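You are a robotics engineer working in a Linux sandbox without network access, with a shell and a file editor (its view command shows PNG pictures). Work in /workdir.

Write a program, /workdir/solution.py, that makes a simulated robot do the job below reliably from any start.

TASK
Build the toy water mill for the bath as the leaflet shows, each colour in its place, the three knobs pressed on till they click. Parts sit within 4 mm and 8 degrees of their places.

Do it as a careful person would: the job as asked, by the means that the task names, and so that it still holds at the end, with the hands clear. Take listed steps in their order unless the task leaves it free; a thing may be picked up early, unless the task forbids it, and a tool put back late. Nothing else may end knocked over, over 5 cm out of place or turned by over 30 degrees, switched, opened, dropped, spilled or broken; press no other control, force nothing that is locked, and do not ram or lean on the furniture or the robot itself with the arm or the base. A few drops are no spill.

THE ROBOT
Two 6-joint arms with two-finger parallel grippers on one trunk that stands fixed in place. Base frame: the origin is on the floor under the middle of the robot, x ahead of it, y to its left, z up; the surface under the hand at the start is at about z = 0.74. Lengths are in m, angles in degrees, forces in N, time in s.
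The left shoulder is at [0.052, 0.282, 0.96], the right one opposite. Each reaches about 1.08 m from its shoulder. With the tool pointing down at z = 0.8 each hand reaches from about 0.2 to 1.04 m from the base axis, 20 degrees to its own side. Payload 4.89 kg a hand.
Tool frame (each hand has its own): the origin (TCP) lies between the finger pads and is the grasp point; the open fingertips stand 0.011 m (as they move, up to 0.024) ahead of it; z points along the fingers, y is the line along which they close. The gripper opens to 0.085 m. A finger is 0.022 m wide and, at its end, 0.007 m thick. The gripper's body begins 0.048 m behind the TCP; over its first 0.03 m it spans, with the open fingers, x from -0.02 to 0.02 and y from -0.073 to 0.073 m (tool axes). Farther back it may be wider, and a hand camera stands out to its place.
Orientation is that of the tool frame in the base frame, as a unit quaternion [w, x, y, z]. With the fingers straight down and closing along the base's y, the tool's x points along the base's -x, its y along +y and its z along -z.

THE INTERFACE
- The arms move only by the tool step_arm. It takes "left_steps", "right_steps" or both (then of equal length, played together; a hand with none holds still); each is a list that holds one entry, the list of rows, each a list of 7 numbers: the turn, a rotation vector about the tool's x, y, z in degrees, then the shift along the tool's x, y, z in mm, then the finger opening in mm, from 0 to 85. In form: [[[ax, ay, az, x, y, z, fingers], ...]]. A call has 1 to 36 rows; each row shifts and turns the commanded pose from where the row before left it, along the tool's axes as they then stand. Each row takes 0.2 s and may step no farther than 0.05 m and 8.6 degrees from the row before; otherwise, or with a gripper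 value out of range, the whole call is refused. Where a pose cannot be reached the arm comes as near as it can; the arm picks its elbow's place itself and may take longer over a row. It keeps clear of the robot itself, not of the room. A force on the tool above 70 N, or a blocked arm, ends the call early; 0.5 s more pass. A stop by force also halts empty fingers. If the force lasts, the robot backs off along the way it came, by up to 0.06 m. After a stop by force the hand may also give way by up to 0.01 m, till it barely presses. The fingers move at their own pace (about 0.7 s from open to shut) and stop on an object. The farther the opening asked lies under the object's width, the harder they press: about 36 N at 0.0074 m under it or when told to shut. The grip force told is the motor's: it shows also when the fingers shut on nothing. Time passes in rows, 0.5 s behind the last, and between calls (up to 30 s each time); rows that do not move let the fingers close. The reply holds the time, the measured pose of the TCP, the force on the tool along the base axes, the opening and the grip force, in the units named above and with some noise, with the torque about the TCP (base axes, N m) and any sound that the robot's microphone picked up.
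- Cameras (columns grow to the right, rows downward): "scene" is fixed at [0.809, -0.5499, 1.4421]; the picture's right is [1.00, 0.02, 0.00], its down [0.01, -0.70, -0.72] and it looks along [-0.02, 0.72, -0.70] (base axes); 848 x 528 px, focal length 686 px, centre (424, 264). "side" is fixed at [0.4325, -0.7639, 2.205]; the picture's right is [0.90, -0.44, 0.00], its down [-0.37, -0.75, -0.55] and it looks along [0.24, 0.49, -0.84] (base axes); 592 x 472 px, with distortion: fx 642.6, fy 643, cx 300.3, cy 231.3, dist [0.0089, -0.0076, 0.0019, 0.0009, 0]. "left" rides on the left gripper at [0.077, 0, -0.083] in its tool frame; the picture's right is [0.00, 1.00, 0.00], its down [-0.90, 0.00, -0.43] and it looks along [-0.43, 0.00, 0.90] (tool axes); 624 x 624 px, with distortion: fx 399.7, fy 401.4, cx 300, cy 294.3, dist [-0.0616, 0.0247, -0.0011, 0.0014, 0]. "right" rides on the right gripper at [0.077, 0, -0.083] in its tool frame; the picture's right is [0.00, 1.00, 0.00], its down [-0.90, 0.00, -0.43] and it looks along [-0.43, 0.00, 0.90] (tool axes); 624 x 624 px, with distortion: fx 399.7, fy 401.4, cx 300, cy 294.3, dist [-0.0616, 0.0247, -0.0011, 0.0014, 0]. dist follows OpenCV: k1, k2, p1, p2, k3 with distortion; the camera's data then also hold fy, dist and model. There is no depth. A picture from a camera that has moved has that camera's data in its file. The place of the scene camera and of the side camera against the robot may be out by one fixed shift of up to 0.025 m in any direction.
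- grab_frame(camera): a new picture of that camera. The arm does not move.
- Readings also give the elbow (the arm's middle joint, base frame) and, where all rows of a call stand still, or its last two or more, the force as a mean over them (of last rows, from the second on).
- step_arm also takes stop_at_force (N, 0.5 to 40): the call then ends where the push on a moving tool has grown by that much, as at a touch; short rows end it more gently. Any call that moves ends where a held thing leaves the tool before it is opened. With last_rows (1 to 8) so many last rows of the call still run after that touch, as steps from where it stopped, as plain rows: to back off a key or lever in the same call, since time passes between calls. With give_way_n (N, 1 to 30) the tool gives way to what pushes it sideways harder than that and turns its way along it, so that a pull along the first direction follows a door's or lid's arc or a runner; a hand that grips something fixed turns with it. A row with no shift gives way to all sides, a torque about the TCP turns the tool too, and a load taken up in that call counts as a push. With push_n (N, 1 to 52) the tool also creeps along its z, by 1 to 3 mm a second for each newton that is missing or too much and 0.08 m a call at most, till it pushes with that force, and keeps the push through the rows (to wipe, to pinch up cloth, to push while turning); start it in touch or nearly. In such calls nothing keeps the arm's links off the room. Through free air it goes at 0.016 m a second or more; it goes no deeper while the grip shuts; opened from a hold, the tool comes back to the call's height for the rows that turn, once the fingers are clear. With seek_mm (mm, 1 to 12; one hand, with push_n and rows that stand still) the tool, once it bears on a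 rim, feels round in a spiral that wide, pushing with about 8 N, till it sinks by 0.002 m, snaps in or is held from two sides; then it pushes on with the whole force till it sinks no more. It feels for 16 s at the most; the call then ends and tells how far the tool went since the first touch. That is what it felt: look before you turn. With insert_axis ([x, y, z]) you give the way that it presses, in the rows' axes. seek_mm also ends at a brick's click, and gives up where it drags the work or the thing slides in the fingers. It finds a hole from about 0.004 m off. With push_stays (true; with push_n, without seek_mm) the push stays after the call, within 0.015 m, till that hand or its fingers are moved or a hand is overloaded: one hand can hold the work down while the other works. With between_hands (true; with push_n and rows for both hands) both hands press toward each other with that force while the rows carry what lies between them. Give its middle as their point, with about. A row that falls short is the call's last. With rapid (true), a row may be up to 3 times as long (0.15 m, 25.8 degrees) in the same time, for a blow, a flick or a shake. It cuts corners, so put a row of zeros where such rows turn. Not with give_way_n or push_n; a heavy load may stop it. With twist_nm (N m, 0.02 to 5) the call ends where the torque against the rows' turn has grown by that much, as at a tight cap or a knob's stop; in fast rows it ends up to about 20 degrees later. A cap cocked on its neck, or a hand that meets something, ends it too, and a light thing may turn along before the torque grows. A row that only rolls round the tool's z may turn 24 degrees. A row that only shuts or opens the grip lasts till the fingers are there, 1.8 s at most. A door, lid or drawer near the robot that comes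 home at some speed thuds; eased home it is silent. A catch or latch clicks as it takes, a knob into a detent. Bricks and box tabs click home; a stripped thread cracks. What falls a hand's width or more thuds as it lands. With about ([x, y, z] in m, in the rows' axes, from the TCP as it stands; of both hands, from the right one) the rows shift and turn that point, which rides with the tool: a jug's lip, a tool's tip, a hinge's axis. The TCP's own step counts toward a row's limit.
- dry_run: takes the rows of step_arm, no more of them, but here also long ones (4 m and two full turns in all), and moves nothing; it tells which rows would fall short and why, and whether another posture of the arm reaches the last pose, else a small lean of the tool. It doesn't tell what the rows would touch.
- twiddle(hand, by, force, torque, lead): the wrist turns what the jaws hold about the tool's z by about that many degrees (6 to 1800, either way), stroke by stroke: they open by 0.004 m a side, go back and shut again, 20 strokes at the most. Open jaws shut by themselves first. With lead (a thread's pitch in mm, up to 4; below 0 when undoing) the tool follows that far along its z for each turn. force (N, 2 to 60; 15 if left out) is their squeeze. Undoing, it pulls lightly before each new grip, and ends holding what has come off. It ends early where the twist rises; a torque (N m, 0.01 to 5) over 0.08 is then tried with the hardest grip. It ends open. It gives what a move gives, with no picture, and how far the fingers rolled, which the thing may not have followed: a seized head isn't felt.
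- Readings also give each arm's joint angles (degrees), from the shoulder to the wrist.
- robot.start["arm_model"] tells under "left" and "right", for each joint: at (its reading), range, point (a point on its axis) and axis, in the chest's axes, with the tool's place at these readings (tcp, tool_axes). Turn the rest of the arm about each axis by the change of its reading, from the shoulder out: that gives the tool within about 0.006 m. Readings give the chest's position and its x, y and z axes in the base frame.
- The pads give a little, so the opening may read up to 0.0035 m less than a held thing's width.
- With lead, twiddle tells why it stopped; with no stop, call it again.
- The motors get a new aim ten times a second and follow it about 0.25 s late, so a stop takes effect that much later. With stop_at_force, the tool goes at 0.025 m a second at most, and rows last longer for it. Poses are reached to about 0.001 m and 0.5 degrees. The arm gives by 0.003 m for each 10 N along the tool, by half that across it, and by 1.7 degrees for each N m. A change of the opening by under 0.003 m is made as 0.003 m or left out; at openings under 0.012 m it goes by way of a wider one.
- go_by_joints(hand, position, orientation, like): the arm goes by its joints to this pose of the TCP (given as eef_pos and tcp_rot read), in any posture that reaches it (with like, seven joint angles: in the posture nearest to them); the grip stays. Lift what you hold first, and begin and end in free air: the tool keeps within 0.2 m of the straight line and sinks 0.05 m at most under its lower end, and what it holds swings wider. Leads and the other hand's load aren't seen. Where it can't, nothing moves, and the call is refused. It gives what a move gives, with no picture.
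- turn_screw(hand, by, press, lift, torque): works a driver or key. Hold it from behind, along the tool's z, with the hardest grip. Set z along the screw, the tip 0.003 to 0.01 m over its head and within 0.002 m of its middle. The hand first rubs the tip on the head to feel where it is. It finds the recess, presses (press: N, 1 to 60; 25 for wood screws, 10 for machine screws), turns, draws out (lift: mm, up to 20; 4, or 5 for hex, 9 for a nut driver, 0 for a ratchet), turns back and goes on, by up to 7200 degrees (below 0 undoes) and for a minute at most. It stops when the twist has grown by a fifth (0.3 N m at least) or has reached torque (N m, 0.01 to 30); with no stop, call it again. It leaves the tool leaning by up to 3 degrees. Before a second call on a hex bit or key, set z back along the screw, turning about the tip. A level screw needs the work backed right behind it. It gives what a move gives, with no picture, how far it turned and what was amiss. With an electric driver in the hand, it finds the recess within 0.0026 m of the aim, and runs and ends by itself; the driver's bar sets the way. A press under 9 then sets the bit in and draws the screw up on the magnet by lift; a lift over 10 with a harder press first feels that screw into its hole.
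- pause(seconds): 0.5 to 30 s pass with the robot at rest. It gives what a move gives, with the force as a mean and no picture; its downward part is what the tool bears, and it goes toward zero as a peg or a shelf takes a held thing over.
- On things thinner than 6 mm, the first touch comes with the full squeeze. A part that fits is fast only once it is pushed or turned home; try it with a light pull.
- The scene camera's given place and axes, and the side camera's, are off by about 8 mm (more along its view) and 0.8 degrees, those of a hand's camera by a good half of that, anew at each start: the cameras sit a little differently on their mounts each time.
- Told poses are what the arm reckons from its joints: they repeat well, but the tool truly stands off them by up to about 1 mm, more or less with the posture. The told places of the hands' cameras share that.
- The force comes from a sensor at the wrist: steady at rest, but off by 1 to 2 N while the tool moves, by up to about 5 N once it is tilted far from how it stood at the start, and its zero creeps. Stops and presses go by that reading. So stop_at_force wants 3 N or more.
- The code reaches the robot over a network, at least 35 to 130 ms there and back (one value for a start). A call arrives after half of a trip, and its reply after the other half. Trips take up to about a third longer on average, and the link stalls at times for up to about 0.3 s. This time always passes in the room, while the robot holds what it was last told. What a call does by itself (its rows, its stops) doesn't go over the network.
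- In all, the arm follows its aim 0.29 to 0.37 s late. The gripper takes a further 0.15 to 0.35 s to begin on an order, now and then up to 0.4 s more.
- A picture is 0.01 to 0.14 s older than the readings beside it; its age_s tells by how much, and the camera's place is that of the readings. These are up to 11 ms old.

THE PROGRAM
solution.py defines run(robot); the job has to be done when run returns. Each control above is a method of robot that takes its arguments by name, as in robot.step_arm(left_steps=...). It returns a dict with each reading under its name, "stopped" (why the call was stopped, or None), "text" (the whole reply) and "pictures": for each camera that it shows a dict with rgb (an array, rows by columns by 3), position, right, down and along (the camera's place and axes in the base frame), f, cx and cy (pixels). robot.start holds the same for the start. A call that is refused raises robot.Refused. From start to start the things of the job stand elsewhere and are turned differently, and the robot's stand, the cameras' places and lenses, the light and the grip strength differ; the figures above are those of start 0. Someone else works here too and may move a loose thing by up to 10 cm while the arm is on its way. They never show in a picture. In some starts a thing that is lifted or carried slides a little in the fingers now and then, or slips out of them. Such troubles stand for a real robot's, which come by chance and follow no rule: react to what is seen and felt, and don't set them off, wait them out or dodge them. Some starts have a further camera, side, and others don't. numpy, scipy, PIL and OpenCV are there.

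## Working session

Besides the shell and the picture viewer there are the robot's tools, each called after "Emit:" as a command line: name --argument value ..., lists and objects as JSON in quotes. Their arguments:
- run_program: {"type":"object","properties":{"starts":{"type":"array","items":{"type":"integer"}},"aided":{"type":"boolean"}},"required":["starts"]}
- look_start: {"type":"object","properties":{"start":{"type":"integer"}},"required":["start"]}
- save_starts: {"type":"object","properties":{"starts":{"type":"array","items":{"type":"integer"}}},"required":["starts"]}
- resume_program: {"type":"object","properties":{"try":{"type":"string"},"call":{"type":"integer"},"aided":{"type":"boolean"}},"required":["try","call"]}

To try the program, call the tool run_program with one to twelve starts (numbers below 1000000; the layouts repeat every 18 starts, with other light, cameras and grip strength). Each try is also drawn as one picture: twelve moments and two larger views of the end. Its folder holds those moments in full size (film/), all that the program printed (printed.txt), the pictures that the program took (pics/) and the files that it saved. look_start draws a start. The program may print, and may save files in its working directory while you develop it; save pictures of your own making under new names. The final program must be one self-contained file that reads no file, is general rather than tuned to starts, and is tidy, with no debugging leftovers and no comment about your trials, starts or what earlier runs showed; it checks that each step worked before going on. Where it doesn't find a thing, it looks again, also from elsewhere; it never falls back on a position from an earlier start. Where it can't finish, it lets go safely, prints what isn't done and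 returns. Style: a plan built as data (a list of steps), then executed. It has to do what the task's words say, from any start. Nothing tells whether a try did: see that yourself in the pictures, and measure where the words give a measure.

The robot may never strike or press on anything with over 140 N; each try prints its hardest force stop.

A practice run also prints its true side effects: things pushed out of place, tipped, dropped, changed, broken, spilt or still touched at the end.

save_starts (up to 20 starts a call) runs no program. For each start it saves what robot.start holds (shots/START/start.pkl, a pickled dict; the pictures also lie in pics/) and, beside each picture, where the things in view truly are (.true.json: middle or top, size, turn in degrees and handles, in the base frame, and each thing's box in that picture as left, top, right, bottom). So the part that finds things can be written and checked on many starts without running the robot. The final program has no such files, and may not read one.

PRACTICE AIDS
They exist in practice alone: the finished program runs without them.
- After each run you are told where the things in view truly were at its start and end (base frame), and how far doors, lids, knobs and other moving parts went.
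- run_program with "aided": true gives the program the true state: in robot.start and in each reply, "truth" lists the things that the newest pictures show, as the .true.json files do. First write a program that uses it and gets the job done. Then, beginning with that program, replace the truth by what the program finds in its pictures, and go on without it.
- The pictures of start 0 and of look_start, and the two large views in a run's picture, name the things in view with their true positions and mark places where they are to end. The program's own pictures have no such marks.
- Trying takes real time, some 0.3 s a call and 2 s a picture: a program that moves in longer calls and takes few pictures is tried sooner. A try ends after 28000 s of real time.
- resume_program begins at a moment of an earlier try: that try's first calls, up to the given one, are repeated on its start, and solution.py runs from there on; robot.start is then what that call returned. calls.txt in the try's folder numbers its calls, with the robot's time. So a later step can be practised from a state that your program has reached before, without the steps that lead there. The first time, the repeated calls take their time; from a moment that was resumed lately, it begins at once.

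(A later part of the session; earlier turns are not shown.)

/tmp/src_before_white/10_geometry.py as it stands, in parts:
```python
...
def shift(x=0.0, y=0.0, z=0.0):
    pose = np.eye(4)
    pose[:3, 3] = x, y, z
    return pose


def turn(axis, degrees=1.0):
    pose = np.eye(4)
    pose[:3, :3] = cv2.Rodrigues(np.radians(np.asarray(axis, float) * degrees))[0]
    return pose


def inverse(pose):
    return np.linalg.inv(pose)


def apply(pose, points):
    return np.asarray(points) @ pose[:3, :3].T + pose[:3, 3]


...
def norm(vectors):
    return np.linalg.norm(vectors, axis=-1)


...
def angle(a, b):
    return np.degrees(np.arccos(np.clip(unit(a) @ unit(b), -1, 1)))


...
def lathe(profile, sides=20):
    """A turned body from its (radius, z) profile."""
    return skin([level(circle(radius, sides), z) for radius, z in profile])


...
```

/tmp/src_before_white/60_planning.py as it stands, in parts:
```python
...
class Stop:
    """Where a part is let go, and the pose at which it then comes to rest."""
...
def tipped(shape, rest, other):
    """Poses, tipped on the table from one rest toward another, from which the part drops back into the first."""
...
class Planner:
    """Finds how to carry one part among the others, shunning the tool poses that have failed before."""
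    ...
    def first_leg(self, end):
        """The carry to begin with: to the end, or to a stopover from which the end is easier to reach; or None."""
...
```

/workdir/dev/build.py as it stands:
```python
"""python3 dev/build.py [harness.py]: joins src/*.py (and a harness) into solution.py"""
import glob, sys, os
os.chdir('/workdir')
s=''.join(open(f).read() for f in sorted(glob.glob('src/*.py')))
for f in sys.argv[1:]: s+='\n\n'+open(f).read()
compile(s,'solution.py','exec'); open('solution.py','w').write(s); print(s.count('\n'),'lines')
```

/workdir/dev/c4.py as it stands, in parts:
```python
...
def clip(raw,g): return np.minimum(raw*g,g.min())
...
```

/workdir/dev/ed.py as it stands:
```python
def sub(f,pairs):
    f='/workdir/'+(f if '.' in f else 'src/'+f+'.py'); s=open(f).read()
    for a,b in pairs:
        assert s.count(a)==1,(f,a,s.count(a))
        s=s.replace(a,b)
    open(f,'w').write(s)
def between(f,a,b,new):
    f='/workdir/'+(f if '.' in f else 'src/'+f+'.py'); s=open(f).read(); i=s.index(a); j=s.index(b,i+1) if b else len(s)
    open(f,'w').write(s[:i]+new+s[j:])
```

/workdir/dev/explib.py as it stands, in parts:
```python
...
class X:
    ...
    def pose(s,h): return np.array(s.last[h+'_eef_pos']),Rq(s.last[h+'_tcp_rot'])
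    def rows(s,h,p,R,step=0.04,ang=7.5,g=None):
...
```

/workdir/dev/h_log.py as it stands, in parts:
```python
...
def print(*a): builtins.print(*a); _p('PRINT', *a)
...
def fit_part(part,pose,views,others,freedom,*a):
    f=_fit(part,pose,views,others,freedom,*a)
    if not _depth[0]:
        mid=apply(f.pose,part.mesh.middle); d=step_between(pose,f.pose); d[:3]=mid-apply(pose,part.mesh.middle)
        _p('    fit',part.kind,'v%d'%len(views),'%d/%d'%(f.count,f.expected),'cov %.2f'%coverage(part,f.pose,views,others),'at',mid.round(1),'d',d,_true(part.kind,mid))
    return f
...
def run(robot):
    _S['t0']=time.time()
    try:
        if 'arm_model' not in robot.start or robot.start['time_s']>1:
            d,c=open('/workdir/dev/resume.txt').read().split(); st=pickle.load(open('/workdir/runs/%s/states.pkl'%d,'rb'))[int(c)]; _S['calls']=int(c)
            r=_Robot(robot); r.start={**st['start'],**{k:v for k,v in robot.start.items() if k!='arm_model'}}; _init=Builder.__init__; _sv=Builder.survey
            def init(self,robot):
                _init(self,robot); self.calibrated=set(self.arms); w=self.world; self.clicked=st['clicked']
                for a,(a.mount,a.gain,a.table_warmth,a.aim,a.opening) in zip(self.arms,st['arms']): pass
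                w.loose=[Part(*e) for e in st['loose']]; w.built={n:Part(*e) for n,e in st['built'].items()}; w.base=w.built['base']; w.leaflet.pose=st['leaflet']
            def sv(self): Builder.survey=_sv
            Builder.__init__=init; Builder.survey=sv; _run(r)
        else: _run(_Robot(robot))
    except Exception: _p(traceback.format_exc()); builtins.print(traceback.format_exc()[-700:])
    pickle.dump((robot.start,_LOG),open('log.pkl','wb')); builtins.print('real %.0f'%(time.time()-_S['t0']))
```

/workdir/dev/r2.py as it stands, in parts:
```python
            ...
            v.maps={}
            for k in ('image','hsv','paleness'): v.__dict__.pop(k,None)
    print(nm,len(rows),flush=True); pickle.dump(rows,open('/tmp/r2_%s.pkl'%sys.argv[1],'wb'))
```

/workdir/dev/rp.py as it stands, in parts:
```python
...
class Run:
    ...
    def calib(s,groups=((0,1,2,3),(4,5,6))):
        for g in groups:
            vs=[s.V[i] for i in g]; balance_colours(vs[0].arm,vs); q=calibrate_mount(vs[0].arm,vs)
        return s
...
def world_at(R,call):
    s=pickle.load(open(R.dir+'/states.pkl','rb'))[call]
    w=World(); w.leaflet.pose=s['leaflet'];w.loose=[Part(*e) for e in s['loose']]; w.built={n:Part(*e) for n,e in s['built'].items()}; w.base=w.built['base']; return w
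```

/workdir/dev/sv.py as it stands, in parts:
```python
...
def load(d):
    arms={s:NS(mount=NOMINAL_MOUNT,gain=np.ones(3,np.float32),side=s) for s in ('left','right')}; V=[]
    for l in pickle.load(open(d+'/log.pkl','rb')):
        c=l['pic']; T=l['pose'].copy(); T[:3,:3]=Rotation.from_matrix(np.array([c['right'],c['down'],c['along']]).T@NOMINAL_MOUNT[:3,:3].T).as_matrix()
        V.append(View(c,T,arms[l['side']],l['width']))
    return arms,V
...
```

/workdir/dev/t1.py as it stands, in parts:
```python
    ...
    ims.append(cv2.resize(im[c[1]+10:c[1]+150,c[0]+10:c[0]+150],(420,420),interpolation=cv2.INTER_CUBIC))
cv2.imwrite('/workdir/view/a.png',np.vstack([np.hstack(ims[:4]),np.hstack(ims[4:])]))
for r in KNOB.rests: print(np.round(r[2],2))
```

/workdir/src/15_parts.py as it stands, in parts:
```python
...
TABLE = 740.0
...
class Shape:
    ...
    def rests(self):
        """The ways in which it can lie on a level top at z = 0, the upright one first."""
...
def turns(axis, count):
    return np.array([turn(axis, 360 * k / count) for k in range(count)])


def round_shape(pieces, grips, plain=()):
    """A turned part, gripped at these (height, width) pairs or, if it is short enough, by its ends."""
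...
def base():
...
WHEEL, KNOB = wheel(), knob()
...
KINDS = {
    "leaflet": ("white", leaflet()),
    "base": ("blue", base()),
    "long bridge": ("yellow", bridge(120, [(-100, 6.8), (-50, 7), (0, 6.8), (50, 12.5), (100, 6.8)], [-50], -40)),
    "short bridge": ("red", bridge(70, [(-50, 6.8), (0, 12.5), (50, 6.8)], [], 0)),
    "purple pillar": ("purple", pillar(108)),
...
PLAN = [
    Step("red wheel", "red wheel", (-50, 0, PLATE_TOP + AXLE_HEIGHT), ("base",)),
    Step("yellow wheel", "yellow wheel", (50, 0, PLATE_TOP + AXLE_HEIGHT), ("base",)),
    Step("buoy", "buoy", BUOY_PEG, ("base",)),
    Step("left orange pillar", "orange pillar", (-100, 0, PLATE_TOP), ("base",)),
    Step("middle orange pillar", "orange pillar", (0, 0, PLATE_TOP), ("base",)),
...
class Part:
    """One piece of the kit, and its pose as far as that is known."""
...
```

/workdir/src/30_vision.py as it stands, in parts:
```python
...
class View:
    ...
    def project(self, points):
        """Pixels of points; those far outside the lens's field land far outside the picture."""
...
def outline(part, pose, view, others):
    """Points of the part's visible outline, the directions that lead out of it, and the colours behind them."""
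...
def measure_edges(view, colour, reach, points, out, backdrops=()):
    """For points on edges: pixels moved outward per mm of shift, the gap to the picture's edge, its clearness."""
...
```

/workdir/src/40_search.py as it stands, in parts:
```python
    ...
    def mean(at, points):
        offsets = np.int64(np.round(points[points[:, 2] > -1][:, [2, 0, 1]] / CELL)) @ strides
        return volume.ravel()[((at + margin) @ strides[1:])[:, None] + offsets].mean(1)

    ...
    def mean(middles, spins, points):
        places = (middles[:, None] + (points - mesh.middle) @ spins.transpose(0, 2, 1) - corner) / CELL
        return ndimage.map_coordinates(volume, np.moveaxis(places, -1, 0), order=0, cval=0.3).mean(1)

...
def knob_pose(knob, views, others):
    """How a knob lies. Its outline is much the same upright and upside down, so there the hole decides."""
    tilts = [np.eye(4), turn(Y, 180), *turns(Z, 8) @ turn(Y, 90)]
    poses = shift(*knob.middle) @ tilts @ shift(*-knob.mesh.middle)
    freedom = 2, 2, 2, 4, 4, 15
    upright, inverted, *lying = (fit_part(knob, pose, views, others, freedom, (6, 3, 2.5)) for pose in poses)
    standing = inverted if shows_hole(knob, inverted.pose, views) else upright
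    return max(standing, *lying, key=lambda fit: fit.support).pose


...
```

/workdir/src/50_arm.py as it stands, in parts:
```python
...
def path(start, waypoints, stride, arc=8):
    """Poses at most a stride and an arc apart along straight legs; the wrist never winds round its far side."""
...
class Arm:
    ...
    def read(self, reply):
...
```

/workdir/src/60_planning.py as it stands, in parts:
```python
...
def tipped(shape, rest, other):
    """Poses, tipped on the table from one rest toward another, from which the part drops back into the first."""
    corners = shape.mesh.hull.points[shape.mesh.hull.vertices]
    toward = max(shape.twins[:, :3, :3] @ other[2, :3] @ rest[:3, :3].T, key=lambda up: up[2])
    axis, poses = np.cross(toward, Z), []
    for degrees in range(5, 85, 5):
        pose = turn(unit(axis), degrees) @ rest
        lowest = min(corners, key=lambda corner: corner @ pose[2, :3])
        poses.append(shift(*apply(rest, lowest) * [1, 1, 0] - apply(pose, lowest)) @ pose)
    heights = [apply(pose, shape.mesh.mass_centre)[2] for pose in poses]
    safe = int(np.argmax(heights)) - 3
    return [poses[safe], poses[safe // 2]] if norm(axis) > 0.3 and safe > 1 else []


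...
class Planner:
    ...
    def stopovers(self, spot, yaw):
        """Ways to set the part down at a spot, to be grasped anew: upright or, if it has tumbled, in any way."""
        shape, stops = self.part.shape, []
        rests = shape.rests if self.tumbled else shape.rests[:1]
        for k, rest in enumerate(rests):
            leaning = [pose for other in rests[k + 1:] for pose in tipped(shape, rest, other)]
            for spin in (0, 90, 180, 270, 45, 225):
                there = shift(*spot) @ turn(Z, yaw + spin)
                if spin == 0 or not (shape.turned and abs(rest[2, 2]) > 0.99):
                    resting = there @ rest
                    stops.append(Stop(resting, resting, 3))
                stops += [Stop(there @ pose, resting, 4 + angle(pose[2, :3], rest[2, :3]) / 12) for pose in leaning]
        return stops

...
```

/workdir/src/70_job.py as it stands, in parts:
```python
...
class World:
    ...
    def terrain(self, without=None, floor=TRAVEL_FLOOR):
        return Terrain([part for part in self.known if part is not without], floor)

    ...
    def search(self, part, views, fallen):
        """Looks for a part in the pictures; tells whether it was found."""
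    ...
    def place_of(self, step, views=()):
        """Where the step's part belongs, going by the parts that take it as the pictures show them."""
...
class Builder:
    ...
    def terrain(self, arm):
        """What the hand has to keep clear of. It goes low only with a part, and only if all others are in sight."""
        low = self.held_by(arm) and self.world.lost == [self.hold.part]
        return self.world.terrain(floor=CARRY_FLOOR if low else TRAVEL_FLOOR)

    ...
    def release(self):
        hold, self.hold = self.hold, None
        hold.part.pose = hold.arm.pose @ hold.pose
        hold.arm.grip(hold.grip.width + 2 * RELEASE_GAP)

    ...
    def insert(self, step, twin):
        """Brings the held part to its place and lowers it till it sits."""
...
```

```bash
cd /workdir/dev; python3 - <<'E'
import sys; sys.path.insert(0,'/workdir/dev')
from ed import *
sub('40_search',[('''    """How a knob lies. Its outline is much the same upright and upside down, so there the hole decides."""
    tilts = [np.eye(4), turn(Y, 180), *turns(Z, 8) @ turn(Y, 90)]
''','''    """How a knob lies: on its foot, its crown, its side or its shoulder. The hole tells the first two apart."""
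    tilts = [np.eye(4), turn(Y, 180), *turns(Z, 8) @ turn(Y, 90), *turns(Z, 8) @ turn(Y, 142)]
''')])
E
python3 build.py dev/h_log.py >/dev/null 2>&1 || (cd ..; python3 dev/build.py dev/h_log.py); cat lib.py
cat > k6.py <<'E'
from rp import *
import re,gc
cases=[]
for name in ['014_start3','014_start9','015_start19','015_start29','016_start20','016_start22','016_start25','016_start28','016_start31','016_start33','017_start36','017_start42','019_start44','019_start47','020_start56']:
    L=open('../runs/%s/out.txt'%name).read().split('\n'); R=None; seen=[]
    for i,l in enumerate(L):
        m=re.search(r"find (white knob|red knob) \('(\d+/\d+)', array\(\[([^\]]*)\]",l)
        if m and re.search(r'fit \w+ knob v[23] ',L[i+1]):
            at=np.array([float(x) for x in m.group(3).split(',')]); nv=int(re.search(r' v(\d) ',L[i+1]).group(1))
            if any(norm(at-s)<1.5 for s in seen): continue
            seen.append(at)
            pics=[int(re.search(r'pic (\d+)',x).group(1)) for x in L[:i] if 'LOOK' in x][-nv:]
            if R is None: R=Run(name).calib(); S=pickle.load(open(R.dir+'/states.pkl','rb'))
            call=R.at[pics[-1]]; k=min(S,key=lambda k:abs(k-call)); s=S[k]
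            others=[('leaflet',s['leaflet'])]+[e for e in s['built'].values()]+[e for e in s['loose'] if e[1] is not None and norm(Part(*e).middle-at)>12]
            V=[R.V[j] for j in pics]
            for v in V: v.arm=NS(mount=v.arm.mount,gain=v.arm.gain,table_warmth=v.arm.table_warmth)
            cases.append(dict(name=name,kind=m.group(1),at=at,views=V,others=others))
    R=None; gc.collect()
pickle.dump(cases,open('/tmp/knobs2.pkl','wb')); print(len(cases))
E
python3 k6.py
```

```text
import glob, os
_D=os.path.dirname(os.path.abspath(__file__))
for _f in sorted(glob.glob(_D+'/../src/*.py')): exec(compile(open(_f).read(),_f,'exec'),globals())
np.set_printoptions(precision=2,suppress=True,linewidth=200)
44
```

```bash
cd /workdir/dev; cat > k7.py <<'E'
from rp import *
C=pickle.load(open('/tmp/knobs2.pkl','rb')); tiles=[]
for n,c in enumerate(C):
    others=[Part(*o) for o in c['others']]; p=Part(c['kind']); V=c['views']; t=time.time()
    p.pose=shift(*c['at']-p.mesh.middle)
    tilts = [np.eye(4), turn(Y, 180), *turns(Z, 8) @ turn(Y, 90), *turns(Z, 8) @ turn(Y, 142)]
    F=[fit_part(p,q,V,others,(2,2,2,4,4,15),(6,3,2.5)) for q in shift(*p.middle) @ tilts @ shift(*-p.mesh.middle)]
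    s=[f.support for f in F]; q=knob_pose(p,V,others)
    print(n,c['name'],c['kind'][:3],'up %.2f inv %.2f side %.2f slant %.2f'%(s[0],s[1],max(s[2:10]),max(s[10:])),'tilt %.0f'%angle(q[:3,2],Z),apply(q,p.mesh.middle).round(1),flush=True)
    row=[]
    for v in (V*2)[:3]:
        u=v.project(c['at']).astype(int).clip(0,623); im=cv2.copyMakeBorder(np.ascontiguousarray(v.rgb[...,::-1]),40,40,40,40,0)
        row.append(cv2.resize(im[u[1]:u[1]+80,u[0]:u[0]+80],(128,128),interpolation=cv2.INTER_CUBIC))
    row=np.hstack(row); cv2.putText(row,'%d: %.0f'%(n,angle(q[:3,2],Z)),(2,14),0,0.5,(255,0,255),2); tiles.append(row)
    for v in V:
        v.maps={}; [v.__dict__.pop(k,None) for k in ('image','hsv','paleness')]
tiles+=[tiles[0]*0]*(-len(tiles)%4)
cv2.imwrite('/workdir/view/a.png',np.vstack([np.hstack(tiles[i:i+4]) for i in range(0,len(tiles),4)]))
E
python3 k7.py
```

```text
0 014_start3 whi up 1.00 inv 0.97 side 0.73 slant 0.67 tilt 1 [894.9 236.3 929.3]
1 014_start3 whi up 0.47 inv 0.62 side 0.80 slant 0.68 tilt 87 [803.4 194.6 750. ]
2 014_start3 whi up 0.38 inv 0.53 side 0.61 slant 0.47 tilt 90 [802.1 193.7 749.7]
3 014_start3 whi up 0.53 inv 0.53 side 0.97 slant 0.76 tilt 90 [863.9 135.4 763.8]
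4 014_start9 red up 0.97 inv 0.92 side 0.76 slant 0.56 tilt 1 [897.   35.9 863.3]
5 015_start19 whi up 0.80 inv 0.80 side 0.59 slant 0.62 tilt 1 [761.8 187.7 751. ]
6 015_start29 whi up 0.62 inv 0.58 side 0.49 slant 0.44 tilt 1 [702.4 191.2 750.7]
7 016_start20 whi up 0.43 inv 0.54 side 0.60 slant 0.59 tilt 90 [1012.9  145.8  750.1]
8 016_start22 whi up 1.00 inv 1.00 side 0.79 slant 0.80 tilt 2 [828.7 191.5 764. ]
9 016_start22 whi up 1.00 inv 0.95 side 1.00 slant 0.91 tilt 2 [836.1 197.6 763.8]
10 016_start22 whi up 1.00 inv 1.00 side 0.81 slant 0.72 tilt 1 [872.3 241.6 929.9]
11 016_start25 red up 0.98 inv 0.95 side 0.62 slant 0.65 tilt 1 [783.3 167.  750.5]
12 016_start25 whi up 0.76 inv 0.72 side 0.58 slant 0.55 tilt 1 [830.7  88.7 750.4]
13 016_start25 whi up 0.71 inv 0.71 side 0.51 slant 0.55 tilt 1 [697.4  91.  750.6]
14 016_start25 whi up 1.00 inv 0.98 side 0.70 slant 0.64 tilt 0 [912.4 253.9 930. ]
15 016_start25 whi up 0.80 inv 0.77 side 0.65 slant 0.67 tilt 1 [799.9  37.5 750.7]
16 016_start25 whi up 0.58 inv 0.58 side 0.73 slant 0.81 tilt 146 [843.5  61.5 751.1]
17 016_start25 whi up 0.62 inv 0.62 side 0.68 slant 0.90 tilt 141 [829.6  56.  751.2]
18 016_start25 whi up 0.75 inv 0.77 side 0.50 slant 0.52 tilt 178 [764.4  14.4 750.4]
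19 016_start28 red up 0.76 inv 0.58 side 0.71 slant 0.60 tilt 1 [860.8  53.6 862.2]
20 016_start28 whi up 0.79 inv 0.74 side 0.59 slant 0.55 tilt 1 [755.7 126.1 750.3]
21 016_start28 whi up 0.69 inv 0.68 side 0.57 slant 0.59 tilt 1 [765.  107.  750.3]
22 016_start28 whi up 1.00 inv 0.98 side 0.68 slant 0.65 tilt 1 [864.4 153.8 930.1]
23 016_start31 red up 0.97 inv 0.87 side 0.73 slant 0.61 tilt 1 [888.3  32.7 862.4]
24 016_start31 whi up 0.85 inv 0.88 side 0.70 slant 0.68 tilt 1 [786.7 113.8 750.1]
25 016_start33 red up 0.96 inv 0.96 side 0.61 slant 0.67 tilt 2 [734.1 210.8 750.7]
26 016_start33 whi up 0.75 inv 0.78 side 0.59 slant 0.54 tilt 1 [705.9 156.4 750.6]
27 016_start33 whi up 0.71 inv 0.65 side 0.55 slant 0.51 tilt 0 [648.2 120.3 750.8]
28 016_start33 whi up 0.85 inv 0.84 side 0.60 slant 0.59 tilt 1 [733.5 248.2 750.8]
29 017_start36 whi up 0.49 inv 0.54 side 0.60 slant 0.88 tilt 141 [901.9 430.9 751.3]
30 017_start42 whi up 0.85 inv 0.94 side 0.78 slant 0.79 tilt 1 [774.6 121.5 757.3]
31 017_start42 red up 0.76 inv 0.73 side 0.71 slant 0.72 tilt 1 [807.  282.  750.7]
32 017_start42 red up 0.98 inv 0.98 side 0.61 slant 0.60 tilt 1 [809.5 288.5 750.6]
33 017_start42 whi up 0.68 inv 0.67 side 0.48 slant 0.53 tilt 1 [776.3  84.  750.6]
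34 017_start42 whi up 0.72 inv 0.73 side 0.53 slant 0.48 tilt 1 [784.2 127.7 750.5]
35 017_start42 whi up 0.82 inv 0.79 side 0.52 slant 0.57 tilt 1 [ 762.7 -112.5  750.6]
36 019_start44 red up 0.56 inv 0.63 side 0.98 slant 0.71 tilt 90 [758.1  81.7 751.4]
37 019_start47 whi up 0.77 inv 0.77 side 0.52 slant 0.56 tilt 0 [687.9 152.5 749.3]
38 019_start47 whi up 0.80 inv 0.77 side 0.57 slant 0.54 tilt 1 [604.4 188.9 749.5]
39 020_start56 whi up 0.35 inv 0.49 side 0.59 slant 0.75 tilt 142 [802.3 298.7 751.1]
40 020_start56 whi up 0.58 inv 0.37 side 0.63 slant 0.76 tilt 142 [802.1 298.8 751.5]
41 020_start56 whi up 0.59 inv 0.44 side 0.68 slant 0.81 tilt 143 [801.9 298.6 751.2]
42 020_start56 whi up 0.42 inv 0.53 side 0.53 slant 0.71 tilt 143 [809.7 -88.3 751.1]
43 020_start56 whi up 0.58 inv 0.61 side 0.85 slant 0.66 tilt 90 [758.7 -10.8 751. ]
```

View /workdir/view/a.png

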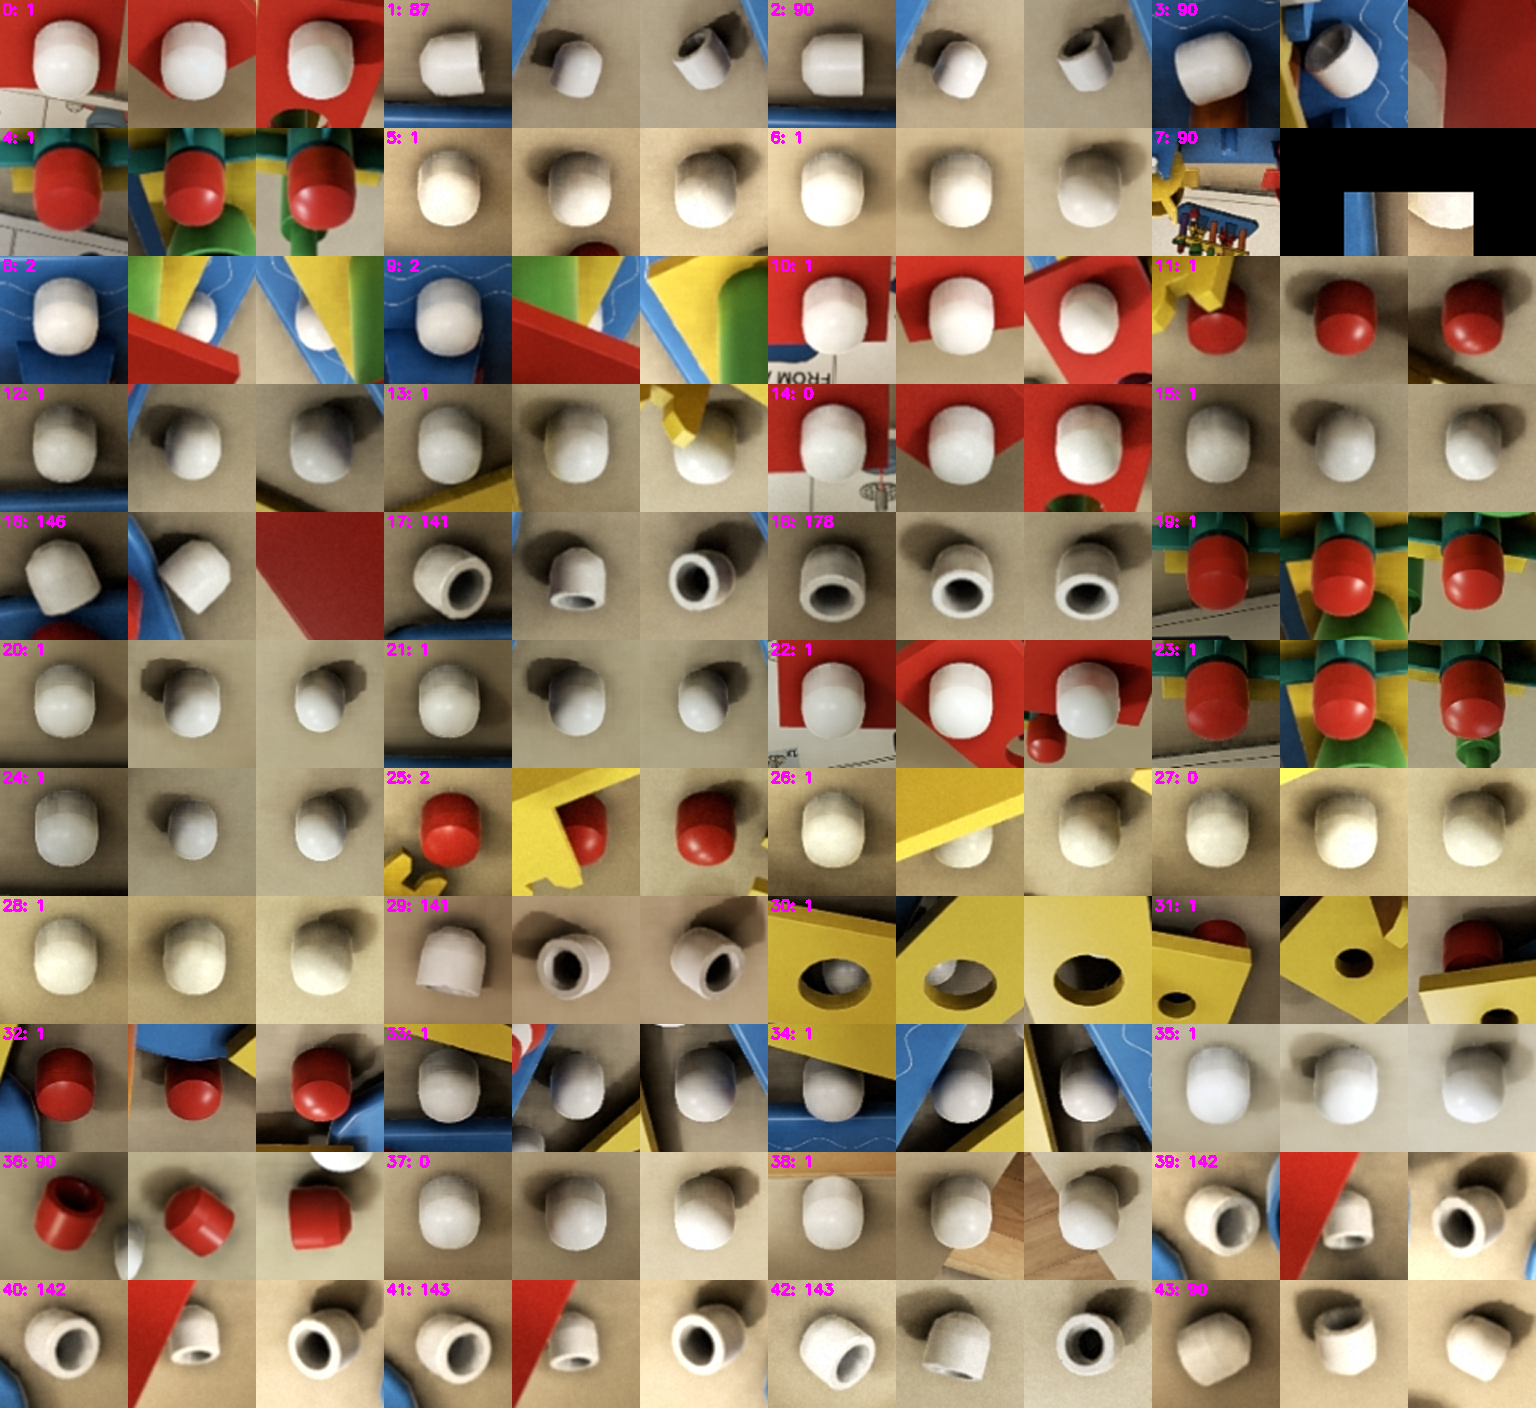

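```bash
cd /workdir/dev; cat > k8.py <<'E'
from rp import *
C=pickle.load(open('/tmp/knobs2.pkl','rb'))
sel=[3,5,11,17,18,25,29,32,35,36,41,42,43]; base={}
for n in sel:
    c=C[n]; p=Part(c['kind']); p.pose=shift(*c['at']-p.mesh.middle); base[n]=knob_pose(p,c['views'],[Part(*o) for o in c['others']])
def res(profile):
    sh=round_shape([lathe(profile)],[(10,21.6)]); out=[]; rows=[]
    for n in sel:
        c=C[n]; p=Part(c['kind']); p.shape,p.mesh=sh,sh.mesh; others=[Part(*o) for o in c['others']]
        f=fit_part(p,base[n],c['views'],others,(2,2,2,4,4,15),(3,2.5)); out.append(f.support)
        for v in c['views']:
            pts,o,b=outline(p,f.pose,v,others); pull,g,cl=measure_edges(v,p.colour,2.5,pts,o,b)
            if len(pts): rows.append(np.c_[apply(inverse(f.pose),pts)[:,2],g/norm(pull),cl])
        if 130<angle(f.pose[:3,2],Z)<160: print('   tilt %.1f low %.2f'%(angle(f.pose[:3,2],Z),apply(f.pose,sh.mesh.faces.reshape(-1,3))[:,2].min()),end='')
    r=np.vstack(rows); r=r[r[:,2]>.3]
    print('\n',profile,np.mean(out).round(3),[np.round(x[2],2).tolist() for x in sh.rests])
    print('  ',[(z,round(np.median(r[(r[:,0]>=z-.5)&(r[:,0]<z+.5),1]),2)) for z in range(22) if ((r[:,0]>=z-.5)&(r[:,0]<z+.5)).sum()>8])
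res([(0, 0), (10.8, 0), (10.8, 14.5), (9.4, 17.7), (6.2, 19.8), (2.5, 20.8), (0, 20.8)])
res([(0, 0), (10.8, 0), (10.8, 14.5), (9.5, 17.4), (5.6, 20.4), (0, 20.8)])
res([(0, 0), (10.8, 0), (10.8, 15.5), (5.0, 20.2), (0, 20.8)])
res([(0, 0), (10.8, 0), (10.8, 15), (9.8, 16.9), (5.3, 20.4),(2.5, 20.8), (0, 20.8)])
E
python3 k8.py
```

```text
   tilt 140.9 low 739.67   tilt 141.9 low 739.76   tilt 142.6 low 739.60   tilt 142.2 low 739.54
 [(0, 0), (10.8, 0), (10.8, 14.5), (9.4, 17.7), (6.2, 19.8), (2.5, 20.8), (0, 20.8)] 0.866 [[0.0, 0.0, 1.0, 0.0], [0.99, 0.16, 0.0, 10.67], [0.0, 0.0, -1.0, 20.8]]
   [(0, np.float64(0.06)), (1, np.float64(0.06)), (3, np.float64(0.05)), (5, np.float64(0.26)), (6, np.float64(0.3)), (8, np.float64(0.26)), (10, np.float64(0.28)), (12, np.float64(0.14)), (14, np.float64(-0.06)), (15, np.float64(-0.07)), (17, np.float64(0.15)), (18, np.float64(-0.03)), (19, np.float64(-0.02)), (20, np.float64(0.47)), (21, np.float64(0.19))]
   tilt 141.1 low 739.74   tilt 140.8 low 740.08   tilt 142.5 low 739.80   tilt 141.7 low 739.84
 [(0, 0), (10.8, 0), (10.8, 14.5), (9.5, 17.4), (5.6, 20.4), (0, 20.8)] 0.868 [[0.0, 0.0, 1.0, 0.0], [0.99, 0.16, 0.0, 10.67], [0.61, 0.1, -0.79, 19.49]]
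   [(0, np.float64(0.06)), (1, np.float64(0.12)), (3, np.float64(0.11)), (5, np.float64(0.21)), (6, np.float64(0.28)), (8, np.float64(0.22)), (10, np.float64(0.27)), (12, np.float64(0.12)), (14, np.float64(0.07)), (15, np.float64(-0.14)), (17, np.float64(0.07)), (19, np.float64(-0.1)), (20, np.float64(0.09))]
   tilt 141.9 low 740.16   tilt 142.3 low 740.33   tilt 143.0 low 740.20   tilt 142.6 low 740.06
 [(0, 0), (10.8, 0), (10.8, 15.5), (5.0, 20.2), (0, 20.8)] 0.859 [[0.0, 0.0, 1.0, 0.0], [0.99, 0.16, 0.0, 10.67], [0.63, 0.1, -0.77, 18.75], [0.12, 0.02, -0.99, 20.65]]
   [(0, np.float64(0.13)), (1, np.float64(0.09)), (3, np.float64(0.11)), (5, np.float64(0.14)), (7, np.float64(0.28)), (9, np.float64(0.25)), (11, np.float64(0.23)), (13, np.float64(0.05)), (15, np.float64(-0.11)), (16, np.float64(0.01)), (17, np.float64(0.29)), (18, np.float64(0.3)), (20, np.float64(0.31))]
   tilt 141.7 low 739.89   tilt 141.5 low 740.26   tilt 142.7 low 739.90   tilt 141.8 low 739.99
 [(0, 0), (10.8, 0), (10.8, 15), (9.8, 16.9), (5.3, 20.4), (2.5, 20.8), (0, 20.8)] 0.868 [[0.0, 0.0, 1.0, 0.0], [0.99, 0.16, 0.0, 10.67], [0.61, 0.1, -0.79, 19.27], [0.0, 0.0, -1.0, 20.8]]
   [(0, np.float64(0.09)), (1, np.float64(0.11)), (3, np.float64(0.11)), (5, np.float64(0.1)), (7, np.float64(0.28)), (8, np.float64(0.25)), (10, np.float64(0.24)), (12, np.float64(0.14)), (14, np.float64(-0.11)), (15, np.float64(-0.15)), (16, np.float64(0.05)), (17, np.float64(0.05)), (19, np.float64(0.02)), (20, np.float64(0.18))]
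```

```bash
cd /workdir/dev; python3 - <<'E'
import sys; sys.path.insert(0,'/workdir/dev')
from ed import *
sub('15_parts',[("(10.8, 14.5), (9.4, 17.7), (6.2, 19.8), (2.5, 20.8)","(10.8, 15), (9.8, 16.9), (5.3, 20.4), (2.5, 20.8)")])
E
cat > g3.py <<'E'
from rp import *
R=Run('020_start56'); w=world_at(R,323); arms=list(R.arms.values()); R.V=None
step=[s for s in PLAN if s.name=='left white knob'][0]; place=w.place_of(step)
knob=min((p for p in w.loose if p.kind=='white knob'),key=lambda p:norm(p.middle-[800,300,750]))
for k in (2,1,3):
  for at in ((802,299),(700,200)):
    for yaw in (0,90,180,270):
        knob.pose=shift(*at,TABLE)@turn(Z,yaw)@KNOB.rests[k]; s=''; t=time.time()
        for _ in range(5):
            end=Stop(place,place); c=Planner(arms,knob,w.terrain(knob),[]).first_leg(end)
            if not c: s+=' NONE'; break
            s+=' | %s %.0f b%.1f -> %.0f/%.0f'%(c.arm.side[0],c.cost,c.grasp.bite,angle(c.stop.release[:3,2],Z),angle(c.stop.rest[:3,2],Z))
            if c.stop is end: break
            knob.pose=c.stop.rest
        print(k,at,yaw,s,'%.0fs'%(time.time()-t),flush=True)
E
python3 g3.py
```

```text
2 (802, 299) 0  | l 11 b2.5 -> 90/90 | r 16 b2.5 -> 35/0 | l 1 b7.0 -> 0/0 69s
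2 (802, 299) 90  | l 17 b1.0 -> 115/90 | l 15 b4.0 -> 35/0 | l 1 b7.0 -> 0/0 66s
2 (802, 299) 180  | l 17 b0.0 -> 115/90 | l 15 b4.0 -> 35/0 | l 1 b7.0 -> 0/0 63s
2 (802, 299) 270  | l 13 b2.5 -> 90/90 | l 15 b4.0 -> 35/0 | l 1 b7.0 -> 0/0 59s
2 (700, 200) 0  | l 11 b2.5 -> 90/90 | r 16 b2.5 -> 35/0 | l 1 b7.0 -> 0/0 54s
2 (700, 200) 90  | l 11 b2.5 -> 90/90 | l 15 b4.0 -> 35/0 | l 1 b7.0 -> 0/0 51s
2 (700, 200) 180  | l 11 b4.0 -> 105/90 | l 15 b4.0 -> 35/0 | l 1 b7.0 -> 0/0 59s
2 (700, 200) 270  | l 12 b2.5 -> 90/90 | l 15 b4.0 -> 35/0 | l 1 b7.0 -> 0/0 54s
1 (802, 299) 0  | l 17 b1.0 -> 35/0 | l 1 b7.0 -> 0/0 14s
1 (802, 299) 90  | l 23 b4.0 -> 35/0 | l 1 b7.0 -> 0/0 14s
1 (802, 299) 180  | l 6 b4.0 -> 90/90 | r 15 b4.0 -> 35/0 | l 1 b7.0 -> 0/0 27s
1 (802, 299) 270  | l 18 b2.5 -> 35/0 | l 1 b7.0 -> 0/0 14s
1 (700, 200) 0  | r 16 b2.5 -> 35/0 | l 1 b7.0 -> 0/0 14s
1 (700, 200) 90  | l 15 b4.0 -> 35/0 | l 1 b7.0 -> 0/0 14s
Still running in the background as job /tmp/bash_jobs.1000/d59a3db47a89 (pid 31748).
```

```bash
cd /workdir/dev; cat /tmp/bash_jobs.1000/d59a3db47a89/stdout | tail -12; kill -- -$(cat /tmp/bash_jobs.1000/d59a3db47a89/pid); python3 - <<'E'
import sys; sys.path.insert(0,'/workdir/dev')
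from ed import *
sub('60_planning',[("""            leaning = [pose for other in rests[k + 1:] for pose in tipped(shape, rest, other)]
""","""            farther = rests[k + 1:k + 2] if shape.turned else rests[k + 1:]
            leaning = [pose for other in farther for pose in tipped(shape, rest, other)]
""")])
E
cat > g4.py <<'E'
from rp import *
for k,(c,s) in KINDS.items():
    if s.turned:
        print(k,[round(angle(r[:3,2],Z)) for r in s.rests],[[ [round(angle(p[:3,2],Z)) for p in tipped(s,r,o)] for o in s.rests[i+1:]] for i,r in enumerate(s.rests)])
E
python3 g4.py
```

```text
2 (802, 299) 270  | l 13 b2.5 -> 90/90 | l 15 b4.0 -> 35/0 | l 1 b7.0 -> 0/0 59s
2 (700, 200) 0  | l 11 b2.5 -> 90/90 | r 16 b2.5 -> 35/0 | l 1 b7.0 -> 0/0 54s
2 (700, 200) 90  | l 11 b2.5 -> 90/90 | l 15 b4.0 -> 35/0 | l 1 b7.0 -> 0/0 51s
2 (700, 200) 180  | l 11 b4.0 -> 105/90 | l 15 b4.0 -> 35/0 | l 1 b7.0 -> 0/0 59s
2 (700, 200) 270  | l 12 b2.5 -> 90/90 | l 15 b4.0 -> 35/0 | l 1 b7.0 -> 0/0 54s
1 (802, 299) 0  | l 17 b1.0 -> 35/0 | l 1 b7.0 -> 0/0 14s
1 (802, 299) 90  | l 23 b4.0 -> 35/0 | l 1 b7.0 -> 0/0 14s
1 (802, 299) 180  | l 6 b4.0 -> 90/90 | r 15 b4.0 -> 35/0 | l 1 b7.0 -> 0/0 27s
1 (802, 299) 270  | l 18 b2.5 -> 35/0 | l 1 b7.0 -> 0/0 14s
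1 (700, 200) 0  | r 16 b2.5 -> 35/0 | l 1 b7.0 -> 0/0 14s
1 (700, 200) 90  | l 15 b4.0 -> 35/0 | l 1 b7.0 -> 0/0 14s
1 (700, 200) 180  | l 15 b4.0 -> 35/0 | l 1 b7.0 -> 0/0 15s
purple pillar [0, 90] [[[]], []]
orange pillar [0, 90] [[[]], []]
green pillar [0, 90] [[[]], []]
large funnel [0, 64, 180] [[[65, 35], []], [[114, 89]], []]
small funnel [0, 76, 180] [[[20, 10], []], [[121, 101]], []]
buoy [0, 90] [[[25, 15]], []]
sieve [0, 130, 180] [[[60, 30], []], [[150, 140]], []]
red knob [0, 90, 142, 180] [[[35, 20], [35, 20], []], [[115, 105], [115, 105]], [[168, 167]], []]
white knob [0, 90, 142, 180] [[[35, 20], [35, 20], []], [[115, 105], [115, 105]], [[168, 167]], []]
```

```bash
cd /workdir/dev; python3 - <<'E'
import sys; sys.path.insert(0,'/workdir/dev')
from ed import *
sub('60_planning',[("safe = int(np.argmax(heights)) - 3","safe = int(np.argmax(np.diff(heights, append=0) < 0)) - 3")])
E
cat > g4.py <<'E'
from rp import *
for k,(c,s) in KINDS.items():
    if k not in('leaflet','base'):
        print(k,[round(angle(r[:3,2],Z)) for r in s.rests],[[ [round(angle(p[2,:3],r[2,:3])) for p in tipped(s,r,o)] for o in s.rests[i+1:]] for i,r in enumerate(s.rests)])
E
python3 g4.py
cat > g3.py <<'E'
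from rp import *
R=Run('020_start56'); w=world_at(R,75); arms=list(R.arms.values()); R.V=None
for kind,name,ks in (('large funnel','large funnel',(1,2)),('white knob','left white knob',(2,3))):
  w=world_at(R,323)
  step=[s for s in PLAN if s.name==name][0]; place=w.base.pose@shift(*step.place)
  knob=min((p for p in w.loose if p.kind==kind),key=lambda p:norm(p.middle-[800,300,750]))
  for k in ks:
    for at,yaw in (((720,250),0),((720,250),120),((720,250),240)):
        knob.pose=shift(*at,TABLE)@turn(Z,yaw)@knob.shape.rests[k]; s=''; t=time.time()
        for _ in range(5):
            end=Stop(place,place); c=Planner(arms,knob,w.terrain(knob),[]).first_leg(end)
            if not c: s+=' NONE'; break
            s+=' | %s %.0f b%.1f -> %.0f/%.0f'%(c.arm.side[0],c.cost,c.grasp.bite,angle(c.stop.release[:3,2],Z),angle(c.stop.rest[:3,2],Z))
            if c.stop is end: break
            knob.pose=c.stop.rest
        print(kind,k,at,yaw,s,'%.0fs'%(time.time()-t),flush=True)
E
timeout 550 python3 g3.py
```

```text
long bridge [0, 90, 90, 165] [[[60, 30], [60, 30], []], [[], [40, 20]], [[40, 20]], []]
short bridge [0, 90] [[[65, 35]], []]
purple pillar [0, 90] [[[]], []]
orange pillar [0, 90] [[[]], []]
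green pillar [0, 90] [[[]], []]
red wheel [0, 58] [[[15, 10]], []]
yellow wheel [0, 58] [[[15, 10]], []]
pink wheel [0, 58] [[[15, 10]], []]
large funnel [0, 64, 180] [[[], []], [[50, 25]], []]
small funnel [0, 76, 180] [[[20, 10], []], [[45, 25]], []]
buoy [0, 90] [[[25, 15]], []]
spinner [0, 90] [[[60, 30]], []]
sieve [0, 130, 180] [[[60, 30], []], [[20, 10]], []]
red knob [0, 90, 142, 180] [[[35, 20], [35, 20], []], [[25, 15], [25, 15]], [[]], []]
white knob [0, 90, 142, 180] [[[35, 20], [35, 20], []], [[25, 15], [25, 15]], [[]], []]
large funnel 1 (720, 250) 0  | l 6 b16.0 -> 0/0 4s
large funnel 1 (720, 250) 120  | l 8 b12.0 -> 0/0 1s
large funnel 1 (720, 250) 240  | l 6 b12.0 -> 0/0 1s
large funnel 2 (720, 250) 0  | r 18 b1.0 -> 114/64 | l 6 b16.0 -> 0/0 9s
large funnel 2 (720, 250) 120  | r 18 b1.0 -> 114/64 | l 6 b16.0 -> 0/0 9s
large funnel 2 (720, 250) 240  | r 18 b1.0 -> 114/64 | l 6 b16.0 -> 0/0 10s
white knob 2 (720, 250) 0  | l 11 b2.5 -> 90/90 | r 16 b2.5 -> 35/0 | l 1 b7.0 -> 0/0 29s
white knob 2 (720, 250) 120  | l 12 b4.0 -> 105/90 | l 15 b4.0 -> 35/0 | l 1 b7.0 -> 0/0 29s
white knob 2 (720, 250) 240  | l 11 b2.5 -> 90/90 | l 15 b4.0 -> 35/0 | l 1 b7.0 -> 0/0 29s
white knob 3 (720, 250) 0  | l 14 b2.5 -> 115/90 | l 15 b4.0 -> 35/0 | l 1 b7.0 -> 0/0 29s
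white knob 3 (720, 250) 120  | l 14 b2.5 -> 115/90 | l 15 b4.0 -> 35/0 | l 1 b7.0 -> 0/0 29s
white knob 3 (720, 250) 240  | l 14 b2.5 -> 115/90 | l 15 b4.0 -> 35/0 | l 1 b7.0 -> 0/0 32s
```

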